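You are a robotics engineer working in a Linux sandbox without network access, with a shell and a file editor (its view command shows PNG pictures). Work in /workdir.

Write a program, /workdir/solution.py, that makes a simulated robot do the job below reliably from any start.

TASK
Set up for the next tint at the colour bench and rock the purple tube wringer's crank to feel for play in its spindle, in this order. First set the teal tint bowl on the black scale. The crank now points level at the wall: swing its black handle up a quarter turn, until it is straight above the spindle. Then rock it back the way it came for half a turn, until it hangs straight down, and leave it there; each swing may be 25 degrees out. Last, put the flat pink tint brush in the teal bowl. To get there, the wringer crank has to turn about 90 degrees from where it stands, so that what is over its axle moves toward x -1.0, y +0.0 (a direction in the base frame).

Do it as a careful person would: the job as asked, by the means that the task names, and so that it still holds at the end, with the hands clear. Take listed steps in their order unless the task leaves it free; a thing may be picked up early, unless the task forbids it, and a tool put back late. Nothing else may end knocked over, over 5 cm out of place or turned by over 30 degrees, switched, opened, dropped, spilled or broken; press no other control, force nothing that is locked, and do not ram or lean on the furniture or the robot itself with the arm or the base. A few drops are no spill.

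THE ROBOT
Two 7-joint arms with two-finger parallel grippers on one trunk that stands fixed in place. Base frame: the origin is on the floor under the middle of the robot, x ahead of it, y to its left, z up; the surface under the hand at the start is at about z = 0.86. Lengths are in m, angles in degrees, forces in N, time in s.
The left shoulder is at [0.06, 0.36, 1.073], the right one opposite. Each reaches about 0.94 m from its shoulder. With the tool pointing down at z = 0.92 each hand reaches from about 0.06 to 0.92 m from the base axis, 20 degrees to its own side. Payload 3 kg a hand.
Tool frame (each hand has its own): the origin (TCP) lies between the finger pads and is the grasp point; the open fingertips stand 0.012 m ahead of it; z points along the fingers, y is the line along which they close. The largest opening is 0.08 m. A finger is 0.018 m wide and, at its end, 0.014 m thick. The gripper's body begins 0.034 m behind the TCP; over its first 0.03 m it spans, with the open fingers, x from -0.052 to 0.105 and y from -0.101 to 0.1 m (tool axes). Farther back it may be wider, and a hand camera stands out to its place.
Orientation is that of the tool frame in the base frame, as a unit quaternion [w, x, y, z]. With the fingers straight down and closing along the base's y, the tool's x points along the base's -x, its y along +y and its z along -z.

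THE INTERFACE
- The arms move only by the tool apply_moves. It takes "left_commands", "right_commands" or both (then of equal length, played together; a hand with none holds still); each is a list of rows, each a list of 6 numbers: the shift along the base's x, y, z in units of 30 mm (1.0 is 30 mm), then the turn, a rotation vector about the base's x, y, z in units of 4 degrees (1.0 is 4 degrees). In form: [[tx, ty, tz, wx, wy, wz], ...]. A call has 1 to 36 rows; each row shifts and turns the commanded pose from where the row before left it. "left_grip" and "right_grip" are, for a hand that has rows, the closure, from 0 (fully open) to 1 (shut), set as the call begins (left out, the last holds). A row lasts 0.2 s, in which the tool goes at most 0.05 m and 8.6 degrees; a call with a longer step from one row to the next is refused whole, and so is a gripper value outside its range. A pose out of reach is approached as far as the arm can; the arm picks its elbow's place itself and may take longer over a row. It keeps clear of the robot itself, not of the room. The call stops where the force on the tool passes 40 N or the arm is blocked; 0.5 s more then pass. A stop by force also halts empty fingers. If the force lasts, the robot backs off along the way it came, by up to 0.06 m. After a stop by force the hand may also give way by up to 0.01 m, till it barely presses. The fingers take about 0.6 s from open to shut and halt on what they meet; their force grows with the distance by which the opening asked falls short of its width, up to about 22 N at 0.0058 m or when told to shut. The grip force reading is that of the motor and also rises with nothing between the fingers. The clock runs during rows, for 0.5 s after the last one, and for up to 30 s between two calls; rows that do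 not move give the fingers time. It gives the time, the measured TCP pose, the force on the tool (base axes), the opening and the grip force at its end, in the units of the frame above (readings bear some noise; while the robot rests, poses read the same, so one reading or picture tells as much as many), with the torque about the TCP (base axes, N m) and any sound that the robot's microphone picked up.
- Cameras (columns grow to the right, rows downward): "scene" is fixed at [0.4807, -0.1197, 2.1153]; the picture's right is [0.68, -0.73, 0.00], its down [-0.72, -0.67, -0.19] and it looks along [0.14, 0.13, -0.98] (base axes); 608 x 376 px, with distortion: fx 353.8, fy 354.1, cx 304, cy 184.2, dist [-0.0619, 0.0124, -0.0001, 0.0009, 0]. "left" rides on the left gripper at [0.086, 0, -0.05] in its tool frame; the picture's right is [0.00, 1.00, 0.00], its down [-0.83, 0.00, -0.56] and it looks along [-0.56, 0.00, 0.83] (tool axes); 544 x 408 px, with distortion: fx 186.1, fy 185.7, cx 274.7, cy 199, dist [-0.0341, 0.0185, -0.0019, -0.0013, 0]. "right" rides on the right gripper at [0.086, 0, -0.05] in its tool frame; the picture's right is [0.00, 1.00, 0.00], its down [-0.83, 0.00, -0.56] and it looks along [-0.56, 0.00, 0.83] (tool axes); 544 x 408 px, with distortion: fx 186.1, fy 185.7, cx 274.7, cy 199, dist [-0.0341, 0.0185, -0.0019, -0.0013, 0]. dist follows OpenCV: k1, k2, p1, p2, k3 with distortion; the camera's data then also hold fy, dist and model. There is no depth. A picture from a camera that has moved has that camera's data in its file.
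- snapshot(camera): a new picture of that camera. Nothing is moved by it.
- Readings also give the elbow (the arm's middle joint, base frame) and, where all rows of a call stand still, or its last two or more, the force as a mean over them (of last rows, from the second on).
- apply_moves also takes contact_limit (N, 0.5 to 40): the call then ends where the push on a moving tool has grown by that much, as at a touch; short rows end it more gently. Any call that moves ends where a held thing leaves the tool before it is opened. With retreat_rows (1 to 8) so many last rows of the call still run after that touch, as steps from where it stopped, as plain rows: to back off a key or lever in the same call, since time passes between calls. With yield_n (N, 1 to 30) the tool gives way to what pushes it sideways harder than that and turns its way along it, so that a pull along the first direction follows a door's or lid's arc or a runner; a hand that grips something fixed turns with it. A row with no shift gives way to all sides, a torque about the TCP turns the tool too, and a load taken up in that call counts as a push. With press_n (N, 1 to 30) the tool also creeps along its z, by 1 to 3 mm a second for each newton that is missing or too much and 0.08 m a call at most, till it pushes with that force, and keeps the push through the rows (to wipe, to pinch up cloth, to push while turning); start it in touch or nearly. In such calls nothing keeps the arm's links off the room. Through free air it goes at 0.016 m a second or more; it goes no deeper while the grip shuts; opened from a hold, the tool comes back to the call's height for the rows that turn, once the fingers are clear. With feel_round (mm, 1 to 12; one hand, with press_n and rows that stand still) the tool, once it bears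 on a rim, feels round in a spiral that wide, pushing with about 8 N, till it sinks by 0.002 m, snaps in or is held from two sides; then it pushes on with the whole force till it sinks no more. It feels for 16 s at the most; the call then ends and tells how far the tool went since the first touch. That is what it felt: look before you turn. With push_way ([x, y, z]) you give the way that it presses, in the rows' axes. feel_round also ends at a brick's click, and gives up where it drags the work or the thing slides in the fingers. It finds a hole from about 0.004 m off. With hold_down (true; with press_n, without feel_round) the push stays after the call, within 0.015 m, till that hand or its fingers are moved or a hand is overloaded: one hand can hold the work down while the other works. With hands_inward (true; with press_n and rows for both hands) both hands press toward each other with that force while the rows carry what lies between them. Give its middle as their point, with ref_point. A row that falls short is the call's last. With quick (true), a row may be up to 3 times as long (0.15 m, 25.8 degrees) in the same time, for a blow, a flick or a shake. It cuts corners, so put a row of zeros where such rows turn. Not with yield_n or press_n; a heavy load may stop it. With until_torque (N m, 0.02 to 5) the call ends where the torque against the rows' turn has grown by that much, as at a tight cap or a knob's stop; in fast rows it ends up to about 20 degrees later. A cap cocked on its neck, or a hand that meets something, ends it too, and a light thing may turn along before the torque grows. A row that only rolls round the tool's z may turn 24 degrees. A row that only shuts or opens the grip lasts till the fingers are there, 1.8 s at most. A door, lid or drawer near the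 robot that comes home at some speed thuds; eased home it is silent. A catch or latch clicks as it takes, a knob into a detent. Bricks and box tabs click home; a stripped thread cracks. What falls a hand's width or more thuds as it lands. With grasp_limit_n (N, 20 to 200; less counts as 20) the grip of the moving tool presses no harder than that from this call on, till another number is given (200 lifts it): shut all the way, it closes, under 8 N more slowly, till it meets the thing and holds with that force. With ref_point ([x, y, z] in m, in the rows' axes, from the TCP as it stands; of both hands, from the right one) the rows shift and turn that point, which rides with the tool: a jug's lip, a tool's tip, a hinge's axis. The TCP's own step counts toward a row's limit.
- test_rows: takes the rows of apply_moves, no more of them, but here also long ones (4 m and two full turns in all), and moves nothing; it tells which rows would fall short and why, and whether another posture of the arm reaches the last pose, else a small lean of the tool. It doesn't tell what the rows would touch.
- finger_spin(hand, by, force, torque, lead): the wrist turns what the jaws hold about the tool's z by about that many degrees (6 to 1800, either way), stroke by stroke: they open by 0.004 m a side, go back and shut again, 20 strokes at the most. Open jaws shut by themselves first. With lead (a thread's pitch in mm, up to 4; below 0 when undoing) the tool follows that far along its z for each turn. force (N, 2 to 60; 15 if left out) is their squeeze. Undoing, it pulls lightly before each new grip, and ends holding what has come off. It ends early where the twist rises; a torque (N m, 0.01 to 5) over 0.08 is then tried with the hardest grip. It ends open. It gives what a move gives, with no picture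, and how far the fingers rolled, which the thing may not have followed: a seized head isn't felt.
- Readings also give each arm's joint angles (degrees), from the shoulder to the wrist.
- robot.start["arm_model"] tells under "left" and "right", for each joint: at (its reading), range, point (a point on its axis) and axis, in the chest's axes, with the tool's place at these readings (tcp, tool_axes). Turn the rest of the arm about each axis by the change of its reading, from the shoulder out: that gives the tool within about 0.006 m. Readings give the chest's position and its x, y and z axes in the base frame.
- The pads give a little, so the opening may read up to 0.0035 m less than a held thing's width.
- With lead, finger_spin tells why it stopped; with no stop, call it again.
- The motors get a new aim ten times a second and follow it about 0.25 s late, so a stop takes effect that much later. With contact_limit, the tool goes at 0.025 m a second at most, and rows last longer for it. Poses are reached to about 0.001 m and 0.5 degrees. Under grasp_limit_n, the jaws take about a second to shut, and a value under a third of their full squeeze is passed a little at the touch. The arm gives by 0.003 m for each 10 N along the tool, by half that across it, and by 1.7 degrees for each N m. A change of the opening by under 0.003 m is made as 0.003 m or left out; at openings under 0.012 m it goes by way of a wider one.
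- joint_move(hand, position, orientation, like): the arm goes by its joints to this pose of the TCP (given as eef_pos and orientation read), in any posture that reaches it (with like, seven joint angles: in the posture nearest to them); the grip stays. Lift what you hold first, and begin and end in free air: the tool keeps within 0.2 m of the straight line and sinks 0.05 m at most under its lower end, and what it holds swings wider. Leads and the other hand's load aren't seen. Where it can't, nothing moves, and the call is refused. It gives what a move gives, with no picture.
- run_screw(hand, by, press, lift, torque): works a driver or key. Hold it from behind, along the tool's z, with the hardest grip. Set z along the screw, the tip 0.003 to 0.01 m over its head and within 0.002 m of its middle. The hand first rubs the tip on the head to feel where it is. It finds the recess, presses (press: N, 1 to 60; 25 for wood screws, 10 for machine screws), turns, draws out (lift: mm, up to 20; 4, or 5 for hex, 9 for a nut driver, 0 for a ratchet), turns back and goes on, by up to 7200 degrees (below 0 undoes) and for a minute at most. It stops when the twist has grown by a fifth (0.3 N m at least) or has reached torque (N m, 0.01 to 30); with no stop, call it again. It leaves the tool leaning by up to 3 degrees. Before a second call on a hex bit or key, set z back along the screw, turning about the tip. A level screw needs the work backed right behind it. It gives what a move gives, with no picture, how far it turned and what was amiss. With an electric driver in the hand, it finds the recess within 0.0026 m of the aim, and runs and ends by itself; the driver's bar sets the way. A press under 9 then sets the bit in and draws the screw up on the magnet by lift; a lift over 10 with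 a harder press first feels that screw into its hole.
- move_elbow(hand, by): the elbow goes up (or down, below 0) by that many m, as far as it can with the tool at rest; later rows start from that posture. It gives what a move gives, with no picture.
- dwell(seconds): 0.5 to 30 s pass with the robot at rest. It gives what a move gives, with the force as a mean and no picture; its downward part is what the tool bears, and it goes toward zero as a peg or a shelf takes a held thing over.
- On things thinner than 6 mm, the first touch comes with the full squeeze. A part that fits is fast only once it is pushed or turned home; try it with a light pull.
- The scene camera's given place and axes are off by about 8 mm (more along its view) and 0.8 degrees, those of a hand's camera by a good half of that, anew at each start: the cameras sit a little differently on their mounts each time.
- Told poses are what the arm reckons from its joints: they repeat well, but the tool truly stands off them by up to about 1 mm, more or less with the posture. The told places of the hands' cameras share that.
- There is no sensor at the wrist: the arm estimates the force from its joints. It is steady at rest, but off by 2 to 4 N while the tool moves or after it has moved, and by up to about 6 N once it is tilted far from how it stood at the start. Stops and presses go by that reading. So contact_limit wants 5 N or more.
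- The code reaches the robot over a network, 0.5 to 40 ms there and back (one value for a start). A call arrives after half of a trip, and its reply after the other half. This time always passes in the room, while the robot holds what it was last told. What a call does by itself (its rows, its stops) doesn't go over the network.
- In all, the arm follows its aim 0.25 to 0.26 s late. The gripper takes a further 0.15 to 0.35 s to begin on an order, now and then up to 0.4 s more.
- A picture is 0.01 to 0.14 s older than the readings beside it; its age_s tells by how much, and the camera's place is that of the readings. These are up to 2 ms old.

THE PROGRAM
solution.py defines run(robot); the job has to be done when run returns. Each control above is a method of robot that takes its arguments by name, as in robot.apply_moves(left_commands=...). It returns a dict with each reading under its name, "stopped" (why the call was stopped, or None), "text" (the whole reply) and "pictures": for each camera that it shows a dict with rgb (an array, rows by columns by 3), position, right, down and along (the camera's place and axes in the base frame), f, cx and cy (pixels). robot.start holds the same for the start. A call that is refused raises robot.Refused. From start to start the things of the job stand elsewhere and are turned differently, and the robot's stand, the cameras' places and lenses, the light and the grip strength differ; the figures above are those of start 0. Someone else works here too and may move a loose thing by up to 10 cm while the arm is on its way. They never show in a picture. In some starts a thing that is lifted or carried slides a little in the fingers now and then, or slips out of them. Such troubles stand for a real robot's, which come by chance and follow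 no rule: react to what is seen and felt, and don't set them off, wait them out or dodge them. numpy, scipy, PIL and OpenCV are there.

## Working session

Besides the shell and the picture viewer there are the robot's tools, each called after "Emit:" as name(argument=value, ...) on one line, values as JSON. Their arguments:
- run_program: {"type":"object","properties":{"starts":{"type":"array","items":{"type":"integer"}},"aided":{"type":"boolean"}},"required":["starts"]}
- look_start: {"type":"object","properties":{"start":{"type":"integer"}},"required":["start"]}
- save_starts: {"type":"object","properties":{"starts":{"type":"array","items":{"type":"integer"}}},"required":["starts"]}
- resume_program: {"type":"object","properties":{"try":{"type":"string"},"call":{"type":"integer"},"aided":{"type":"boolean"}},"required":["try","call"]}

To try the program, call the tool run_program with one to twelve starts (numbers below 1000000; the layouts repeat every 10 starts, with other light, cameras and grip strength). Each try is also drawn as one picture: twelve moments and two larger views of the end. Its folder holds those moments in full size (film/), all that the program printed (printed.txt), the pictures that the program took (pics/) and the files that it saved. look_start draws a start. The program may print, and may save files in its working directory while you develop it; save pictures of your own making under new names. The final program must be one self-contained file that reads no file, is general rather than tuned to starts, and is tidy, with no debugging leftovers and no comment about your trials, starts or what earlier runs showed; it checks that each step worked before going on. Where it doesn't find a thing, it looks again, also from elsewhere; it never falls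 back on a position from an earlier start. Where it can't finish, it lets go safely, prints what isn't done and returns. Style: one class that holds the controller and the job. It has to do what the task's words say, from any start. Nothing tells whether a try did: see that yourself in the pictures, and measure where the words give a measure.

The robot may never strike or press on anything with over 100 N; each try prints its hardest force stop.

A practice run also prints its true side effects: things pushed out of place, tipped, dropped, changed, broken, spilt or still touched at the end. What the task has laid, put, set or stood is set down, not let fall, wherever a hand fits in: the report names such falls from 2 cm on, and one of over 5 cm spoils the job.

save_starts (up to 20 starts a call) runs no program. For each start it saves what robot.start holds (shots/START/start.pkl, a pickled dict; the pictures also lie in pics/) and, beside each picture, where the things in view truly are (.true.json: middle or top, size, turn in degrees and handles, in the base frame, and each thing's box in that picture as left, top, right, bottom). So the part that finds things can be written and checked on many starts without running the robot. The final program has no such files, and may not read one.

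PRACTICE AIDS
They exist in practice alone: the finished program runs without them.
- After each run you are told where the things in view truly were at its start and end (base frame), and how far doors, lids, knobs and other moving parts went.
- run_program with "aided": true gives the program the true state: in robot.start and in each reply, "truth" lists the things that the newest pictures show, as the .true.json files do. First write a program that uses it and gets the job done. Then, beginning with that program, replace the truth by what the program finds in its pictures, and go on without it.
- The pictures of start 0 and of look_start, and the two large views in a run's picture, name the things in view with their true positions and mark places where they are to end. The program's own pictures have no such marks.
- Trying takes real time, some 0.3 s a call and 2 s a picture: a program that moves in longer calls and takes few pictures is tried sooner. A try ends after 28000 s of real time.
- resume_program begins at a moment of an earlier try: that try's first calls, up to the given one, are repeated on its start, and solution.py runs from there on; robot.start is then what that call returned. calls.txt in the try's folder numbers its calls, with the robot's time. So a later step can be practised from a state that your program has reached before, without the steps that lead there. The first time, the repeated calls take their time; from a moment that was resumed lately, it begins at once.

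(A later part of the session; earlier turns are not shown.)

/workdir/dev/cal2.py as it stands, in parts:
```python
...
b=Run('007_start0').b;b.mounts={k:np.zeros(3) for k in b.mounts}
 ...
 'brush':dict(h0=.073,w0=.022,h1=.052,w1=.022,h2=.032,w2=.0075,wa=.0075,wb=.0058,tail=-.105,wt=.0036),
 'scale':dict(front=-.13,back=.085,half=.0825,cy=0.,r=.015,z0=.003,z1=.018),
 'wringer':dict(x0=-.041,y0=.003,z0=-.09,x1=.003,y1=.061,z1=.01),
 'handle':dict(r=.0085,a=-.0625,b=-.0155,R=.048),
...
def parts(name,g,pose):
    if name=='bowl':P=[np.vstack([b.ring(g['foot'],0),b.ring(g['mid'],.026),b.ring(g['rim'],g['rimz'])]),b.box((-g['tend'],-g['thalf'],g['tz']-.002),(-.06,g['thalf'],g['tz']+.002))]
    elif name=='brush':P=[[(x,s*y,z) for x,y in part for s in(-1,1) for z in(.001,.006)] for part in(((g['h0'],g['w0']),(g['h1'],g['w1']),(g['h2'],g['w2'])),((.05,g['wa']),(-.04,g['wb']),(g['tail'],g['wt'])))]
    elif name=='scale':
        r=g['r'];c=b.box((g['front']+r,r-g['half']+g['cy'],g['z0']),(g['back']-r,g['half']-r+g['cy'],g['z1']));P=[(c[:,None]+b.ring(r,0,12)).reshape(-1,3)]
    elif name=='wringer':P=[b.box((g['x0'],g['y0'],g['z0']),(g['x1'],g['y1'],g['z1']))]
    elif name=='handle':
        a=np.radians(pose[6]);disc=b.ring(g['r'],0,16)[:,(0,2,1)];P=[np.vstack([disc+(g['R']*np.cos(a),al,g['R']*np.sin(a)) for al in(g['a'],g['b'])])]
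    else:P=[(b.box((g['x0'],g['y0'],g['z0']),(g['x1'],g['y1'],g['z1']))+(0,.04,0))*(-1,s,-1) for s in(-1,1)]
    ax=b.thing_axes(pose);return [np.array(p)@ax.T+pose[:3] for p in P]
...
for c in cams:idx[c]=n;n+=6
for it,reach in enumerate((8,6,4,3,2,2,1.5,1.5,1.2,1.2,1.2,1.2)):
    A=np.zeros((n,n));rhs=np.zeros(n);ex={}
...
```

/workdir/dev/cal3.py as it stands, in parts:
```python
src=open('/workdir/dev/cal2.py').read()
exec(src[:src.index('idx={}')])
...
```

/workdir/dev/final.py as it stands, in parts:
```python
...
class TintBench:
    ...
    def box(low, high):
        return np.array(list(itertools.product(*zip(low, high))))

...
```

View /workdir/pics/cal_scale.png

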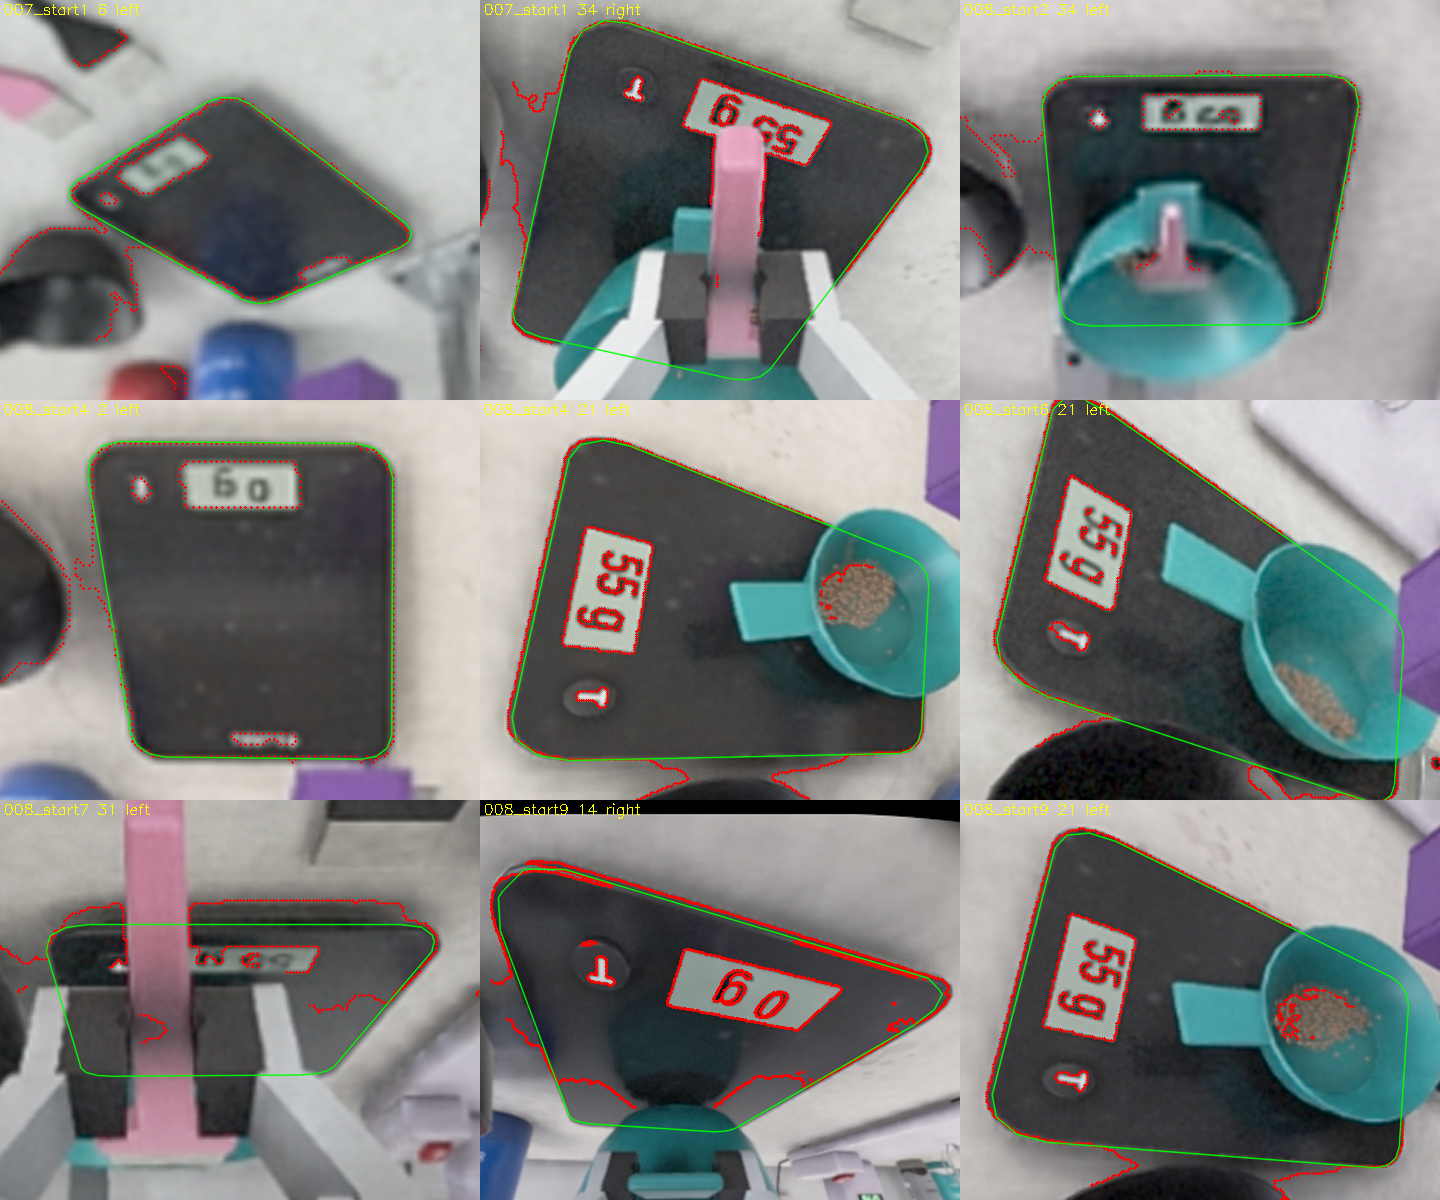

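View /workdir/pics/cal_wringer.png

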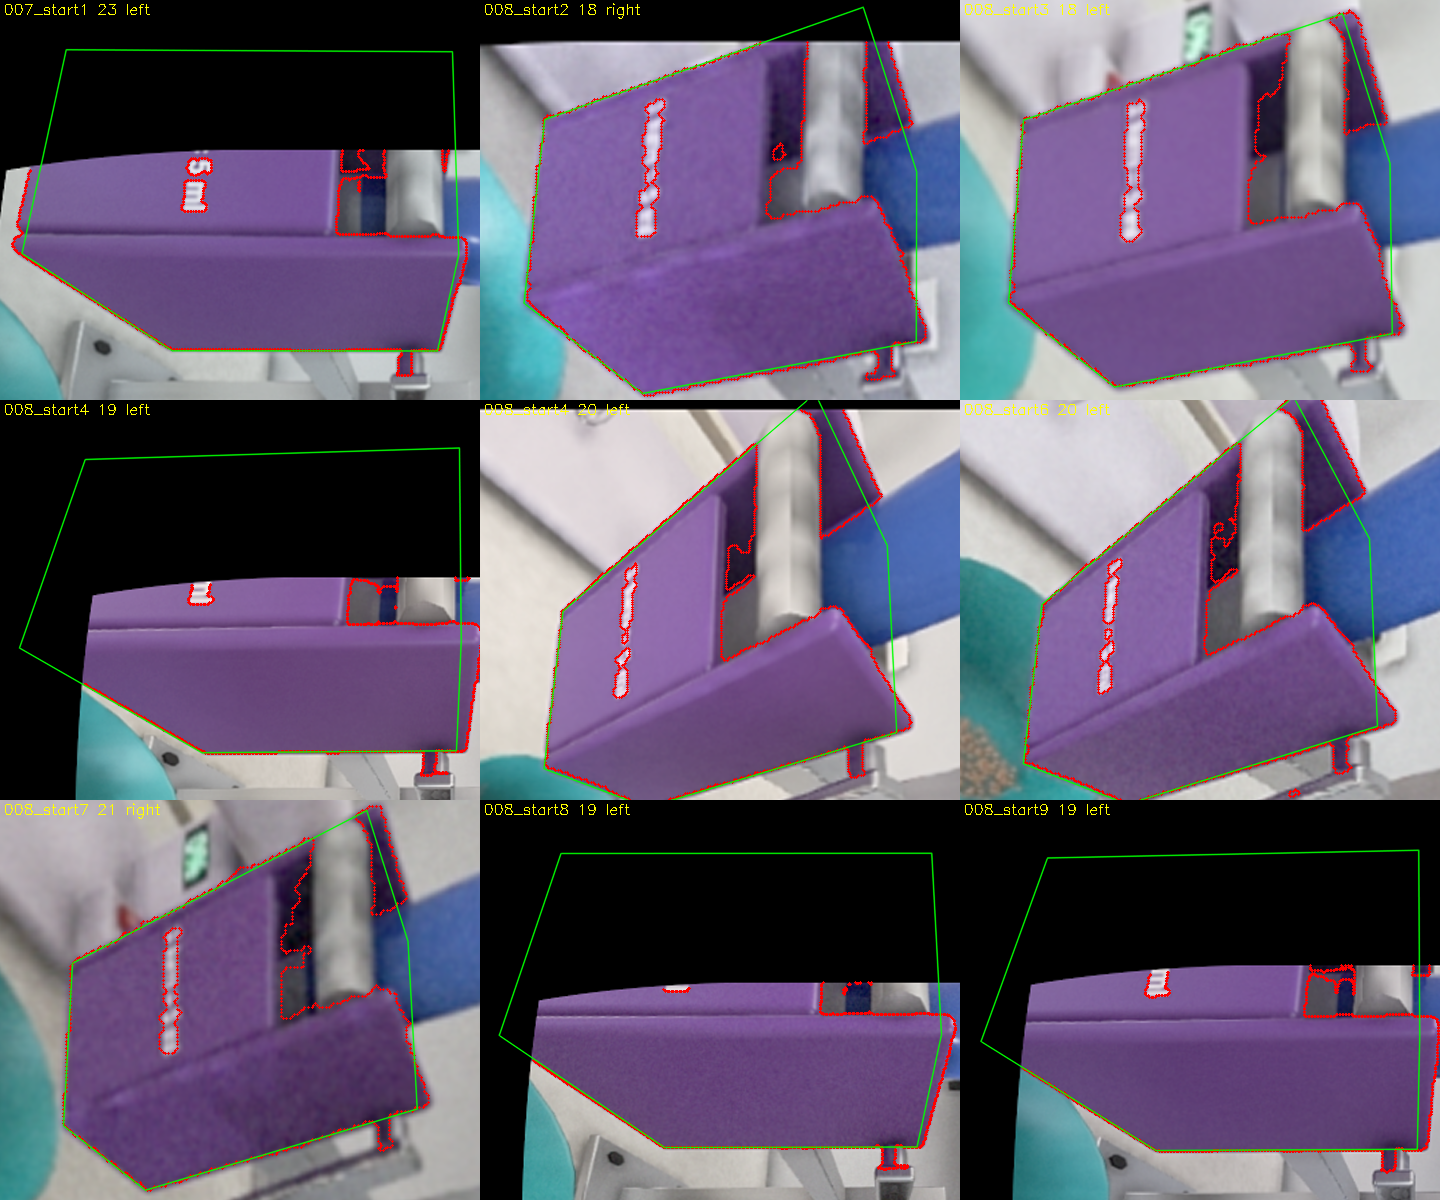

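```bash
cd /workdir; python3 - <<'EOF'
s=open('dev/cal2.py').read()
s=s.replace("'wringer':dict(x0=-.041,y0=.003,z0=-.09,x1=.003,y1=.061,z1=.01)","'wringer':dict(y0=.003,y1=.06,xa=-.041,za=-.086,xb=0.,zb=-.086,xc=0.,zc=.014,xd=-.041,zd=.01)")
s=s.replace("P=[b.box((g['x0'],g['y0'],g['z0']),(g['x1'],g['y1'],g['z1']))]","P=[[(g['x'+k],y,g['z'+k]) for k in'abcd' for y in(g['y0'],g['y1'])]]")
s=s.replace("z0=.003,z1=.018","z0=.01,z1=.018")
s=s.replace("enumerate((8,6,4,3,2,2,1.5,1.5,1.2,1.2,1.2,1.2))","enumerate((8,6,4,4,4,3,3,2,2,2,1.5,1.5,1.5,1.5,1.5))")
open('dev/cal2.py','w').write(s)
EOF
python3 dev/cal2.py | sed -n '15,21p';python3 dev/cal3.py wringer 2 0.45; python3 dev/cal3.py pads 2 0.45; python3 dev/cal3.py handle 2 0.45
```

```text
14 {'bowl': 0.63, 'scale': 0.32, 'wringer': 0.47, 'brush': 0.85, 'pads': 0.46, 'handle': 0.61}
bowl {'foot': (38.0, 41.0), 'mid': (54.0, 56.6), 'rim': (65.7, 66.0), 'rimz': (56.0, 54.8), 'tend': (100.0, 101.5), 'thalf': (14.3, 15.3), 'tz': (52.0, 50.2)}
brush {'h0': (73.0, 73.5), 'w0': (22.0, 21.0), 'h1': (52.0, 58.8), 'w1': (22.0, 21.3), 'h2': (32.0, 32.9), 'w2': (7.5, 6.8), 'wa': (7.5, 8.6), 'wb': (5.8, 5.4), 'tail': (-105.0, -105.4), 'wt': (3.6, 2.9)}
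scale {'front': (-130.0, -126.7), 'back': (85.0, 89.5), 'half': (82.5, 84.7), 'cy': (0.0, -0.5), 'r': (15.0, 19.6), 'z0': (10.0, 13.4), 'z1': (18.0, 14.8)}
wringer {'y0': (3.0, 3.1), 'y1': (60.0, 59.8), 'xa': (-41.0, -40.7), 'za': (-86.0, -86.4), 'xb': (0.0, -0.3), 'zb': (-86.0, -84.4), 'xc': (0.0, -0.9), 'zc': (14.0, 5.3), 'xd': (-41.0, -39.6), 'zd': (10.0, 11.2)}
handle {'r': (8.5, 8.2), 'a': (-62.5, -59.0), 'b': (-15.5, -12.1), 'R': (48.0, 48.4)}
pads {'x0': (-8.2, -9.3), 'y0': (-0.4, 0.7), 'z0': (-4.2, -4.1), 'x1': (9.2, 7.7), 'y1': (8.3, 10.1), 'z1': (11.3, 11.4)}
```

View /workdir/pics/cal_wringer.png

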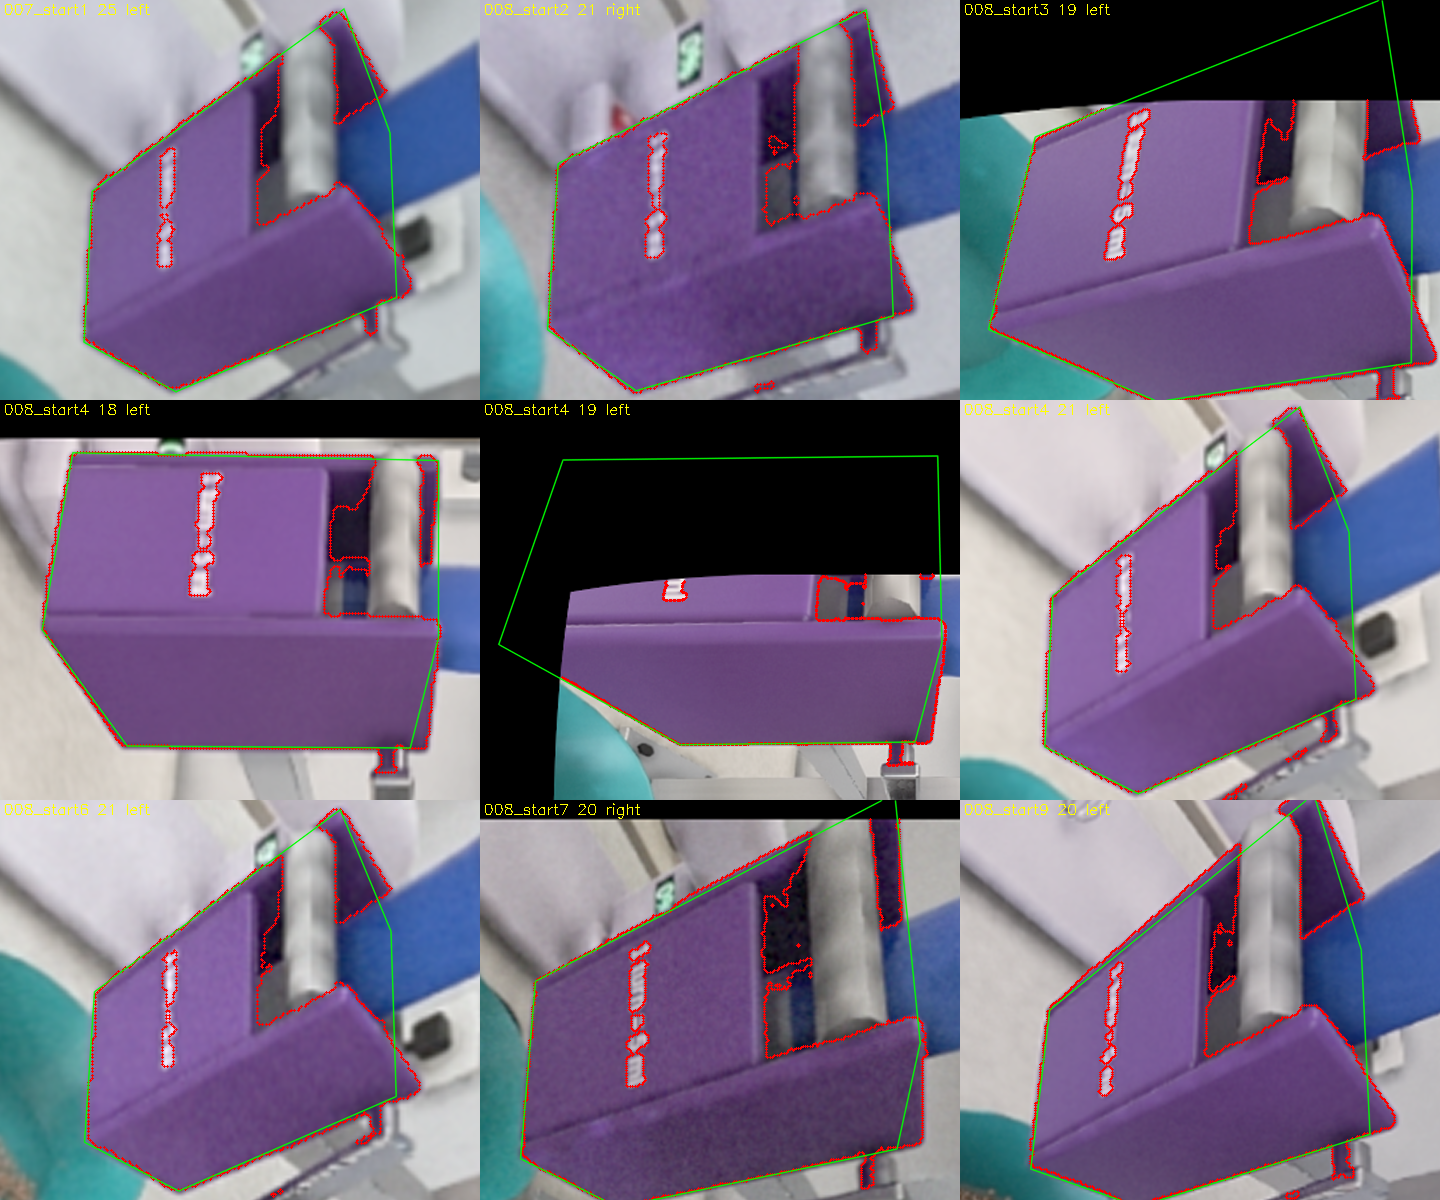

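View /workdir/pics/cal_handle.png

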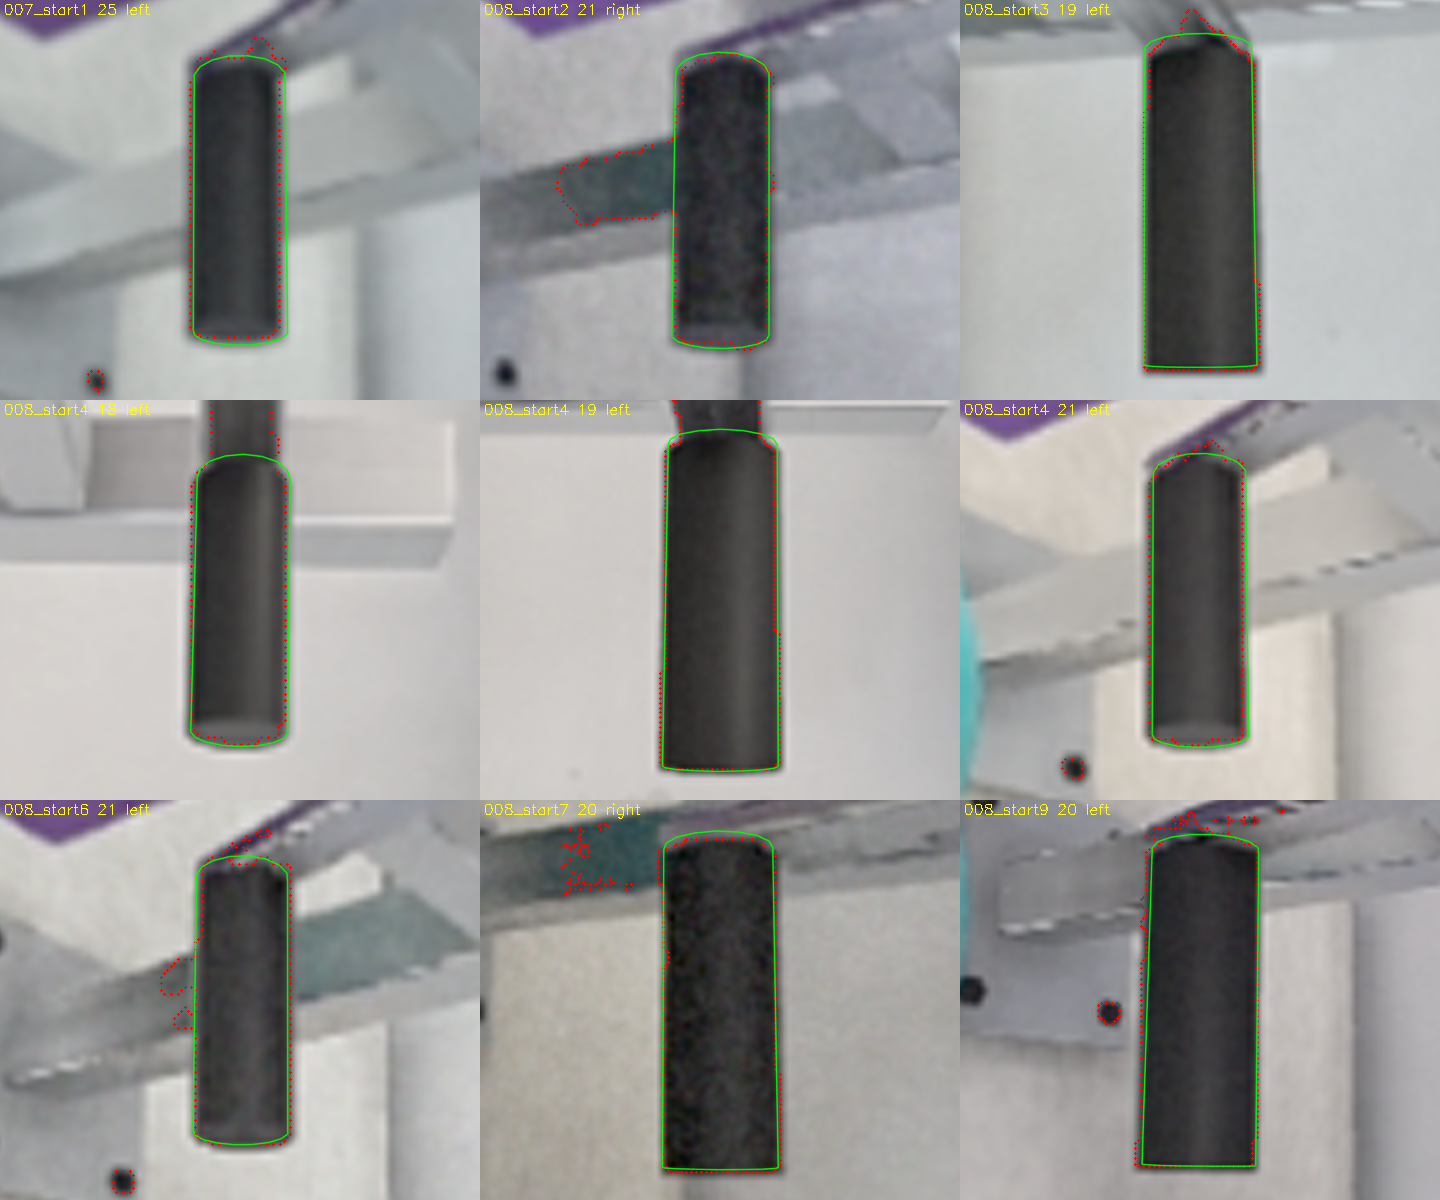

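```bash
cd /workdir; python3 - <<'EOF'
s=open('dev/cal2.py').read()
s=s.replace("'wringer':dict(y0=.003,y1=.06,xa=-.041,za=-.086,xb=0.,zb=-.086,xc=0.,zc=.014,xd=-.041,zd=.01)","'wringer':dict(x0=-.041,y0=.003,z0=-.086,x1=.0,y1=.06,z1=.012,t=.004,zc=-.022)")
s=s.replace("P=[[(g['x'+k],y,g['z'+k]) for k in'abcd' for y in(g['y0'],g['y1'])]]","P=[b.box((g['x0'],y0,g['z0']),(g['x1'],y1,z1)) for y0,y1,z1 in((g['y0'],g['y0']+g['t'],g['z1']),(g['y1']-g['t'],g['y1'],g['z1']),(g['y0'],g['y1'],g['zc']))]")
open('dev/cal2.py','w').write(s)
EOF
python3 dev/cal2.py | sed -n '15,21p';python3 dev/cal3.py wringer 3 0.8; python3 dev/cal3.py pads 2 0.45; python3 dev/cal3.py bowl 2 0.3;python3 dev/cal3.py brush 2 0.3
```

```text
14 {'bowl': 0.64, 'scale': 0.32, 'wringer': 0.52, 'brush': 0.85, 'pads': 0.45, 'handle': 0.61}
bowl {'foot': (38.0, 41.0), 'mid': (54.0, 56.6), 'rim': (65.7, 66.0), 'rimz': (56.0, 54.9), 'tend': (100.0, 101.5), 'thalf': (14.3, 15.3), 'tz': (52.0, 50.2)}
brush {'h0': (73.0, 73.5), 'w0': (22.0, 21.0), 'h1': (52.0, 58.9), 'w1': (22.0, 21.3), 'h2': (32.0, 32.9), 'w2': (7.5, 6.8), 'wa': (7.5, 8.6), 'wb': (5.8, 5.4), 'tail': (-105.0, -105.3), 'wt': (3.6, 2.9)}
scale {'front': (-130.0, -126.7), 'back': (85.0, 89.6), 'half': (82.5, 84.7), 'cy': (0.0, -0.6), 'r': (15.0, 19.6), 'z0': (10.0, 13.4), 'z1': (18.0, 14.8)}
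wringer {'x0': (-41.0, -40.7), 'y0': (3.0, 3.4), 'z0': (-86.0, -86.0), 'x1': (0.0, -0.3), 'y1': (60.0, 59.4), 'z1': (12.0, 11.1), 't': (4.0, 4.3), 'zc': (-22.0, -38.1)}
handle {'r': (8.5, 8.2), 'a': (-62.5, -59.0), 'b': (-15.5, -12.1), 'R': (48.0, 48.3)}
pads {'x0': (-8.2, -9.4), 'y0': (-0.4, 0.8), 'z0': (-4.2, -4.1), 'x1': (9.2, 7.6), 'y1': (8.3, 10.2), 'z1': (11.3, 11.5)}
```

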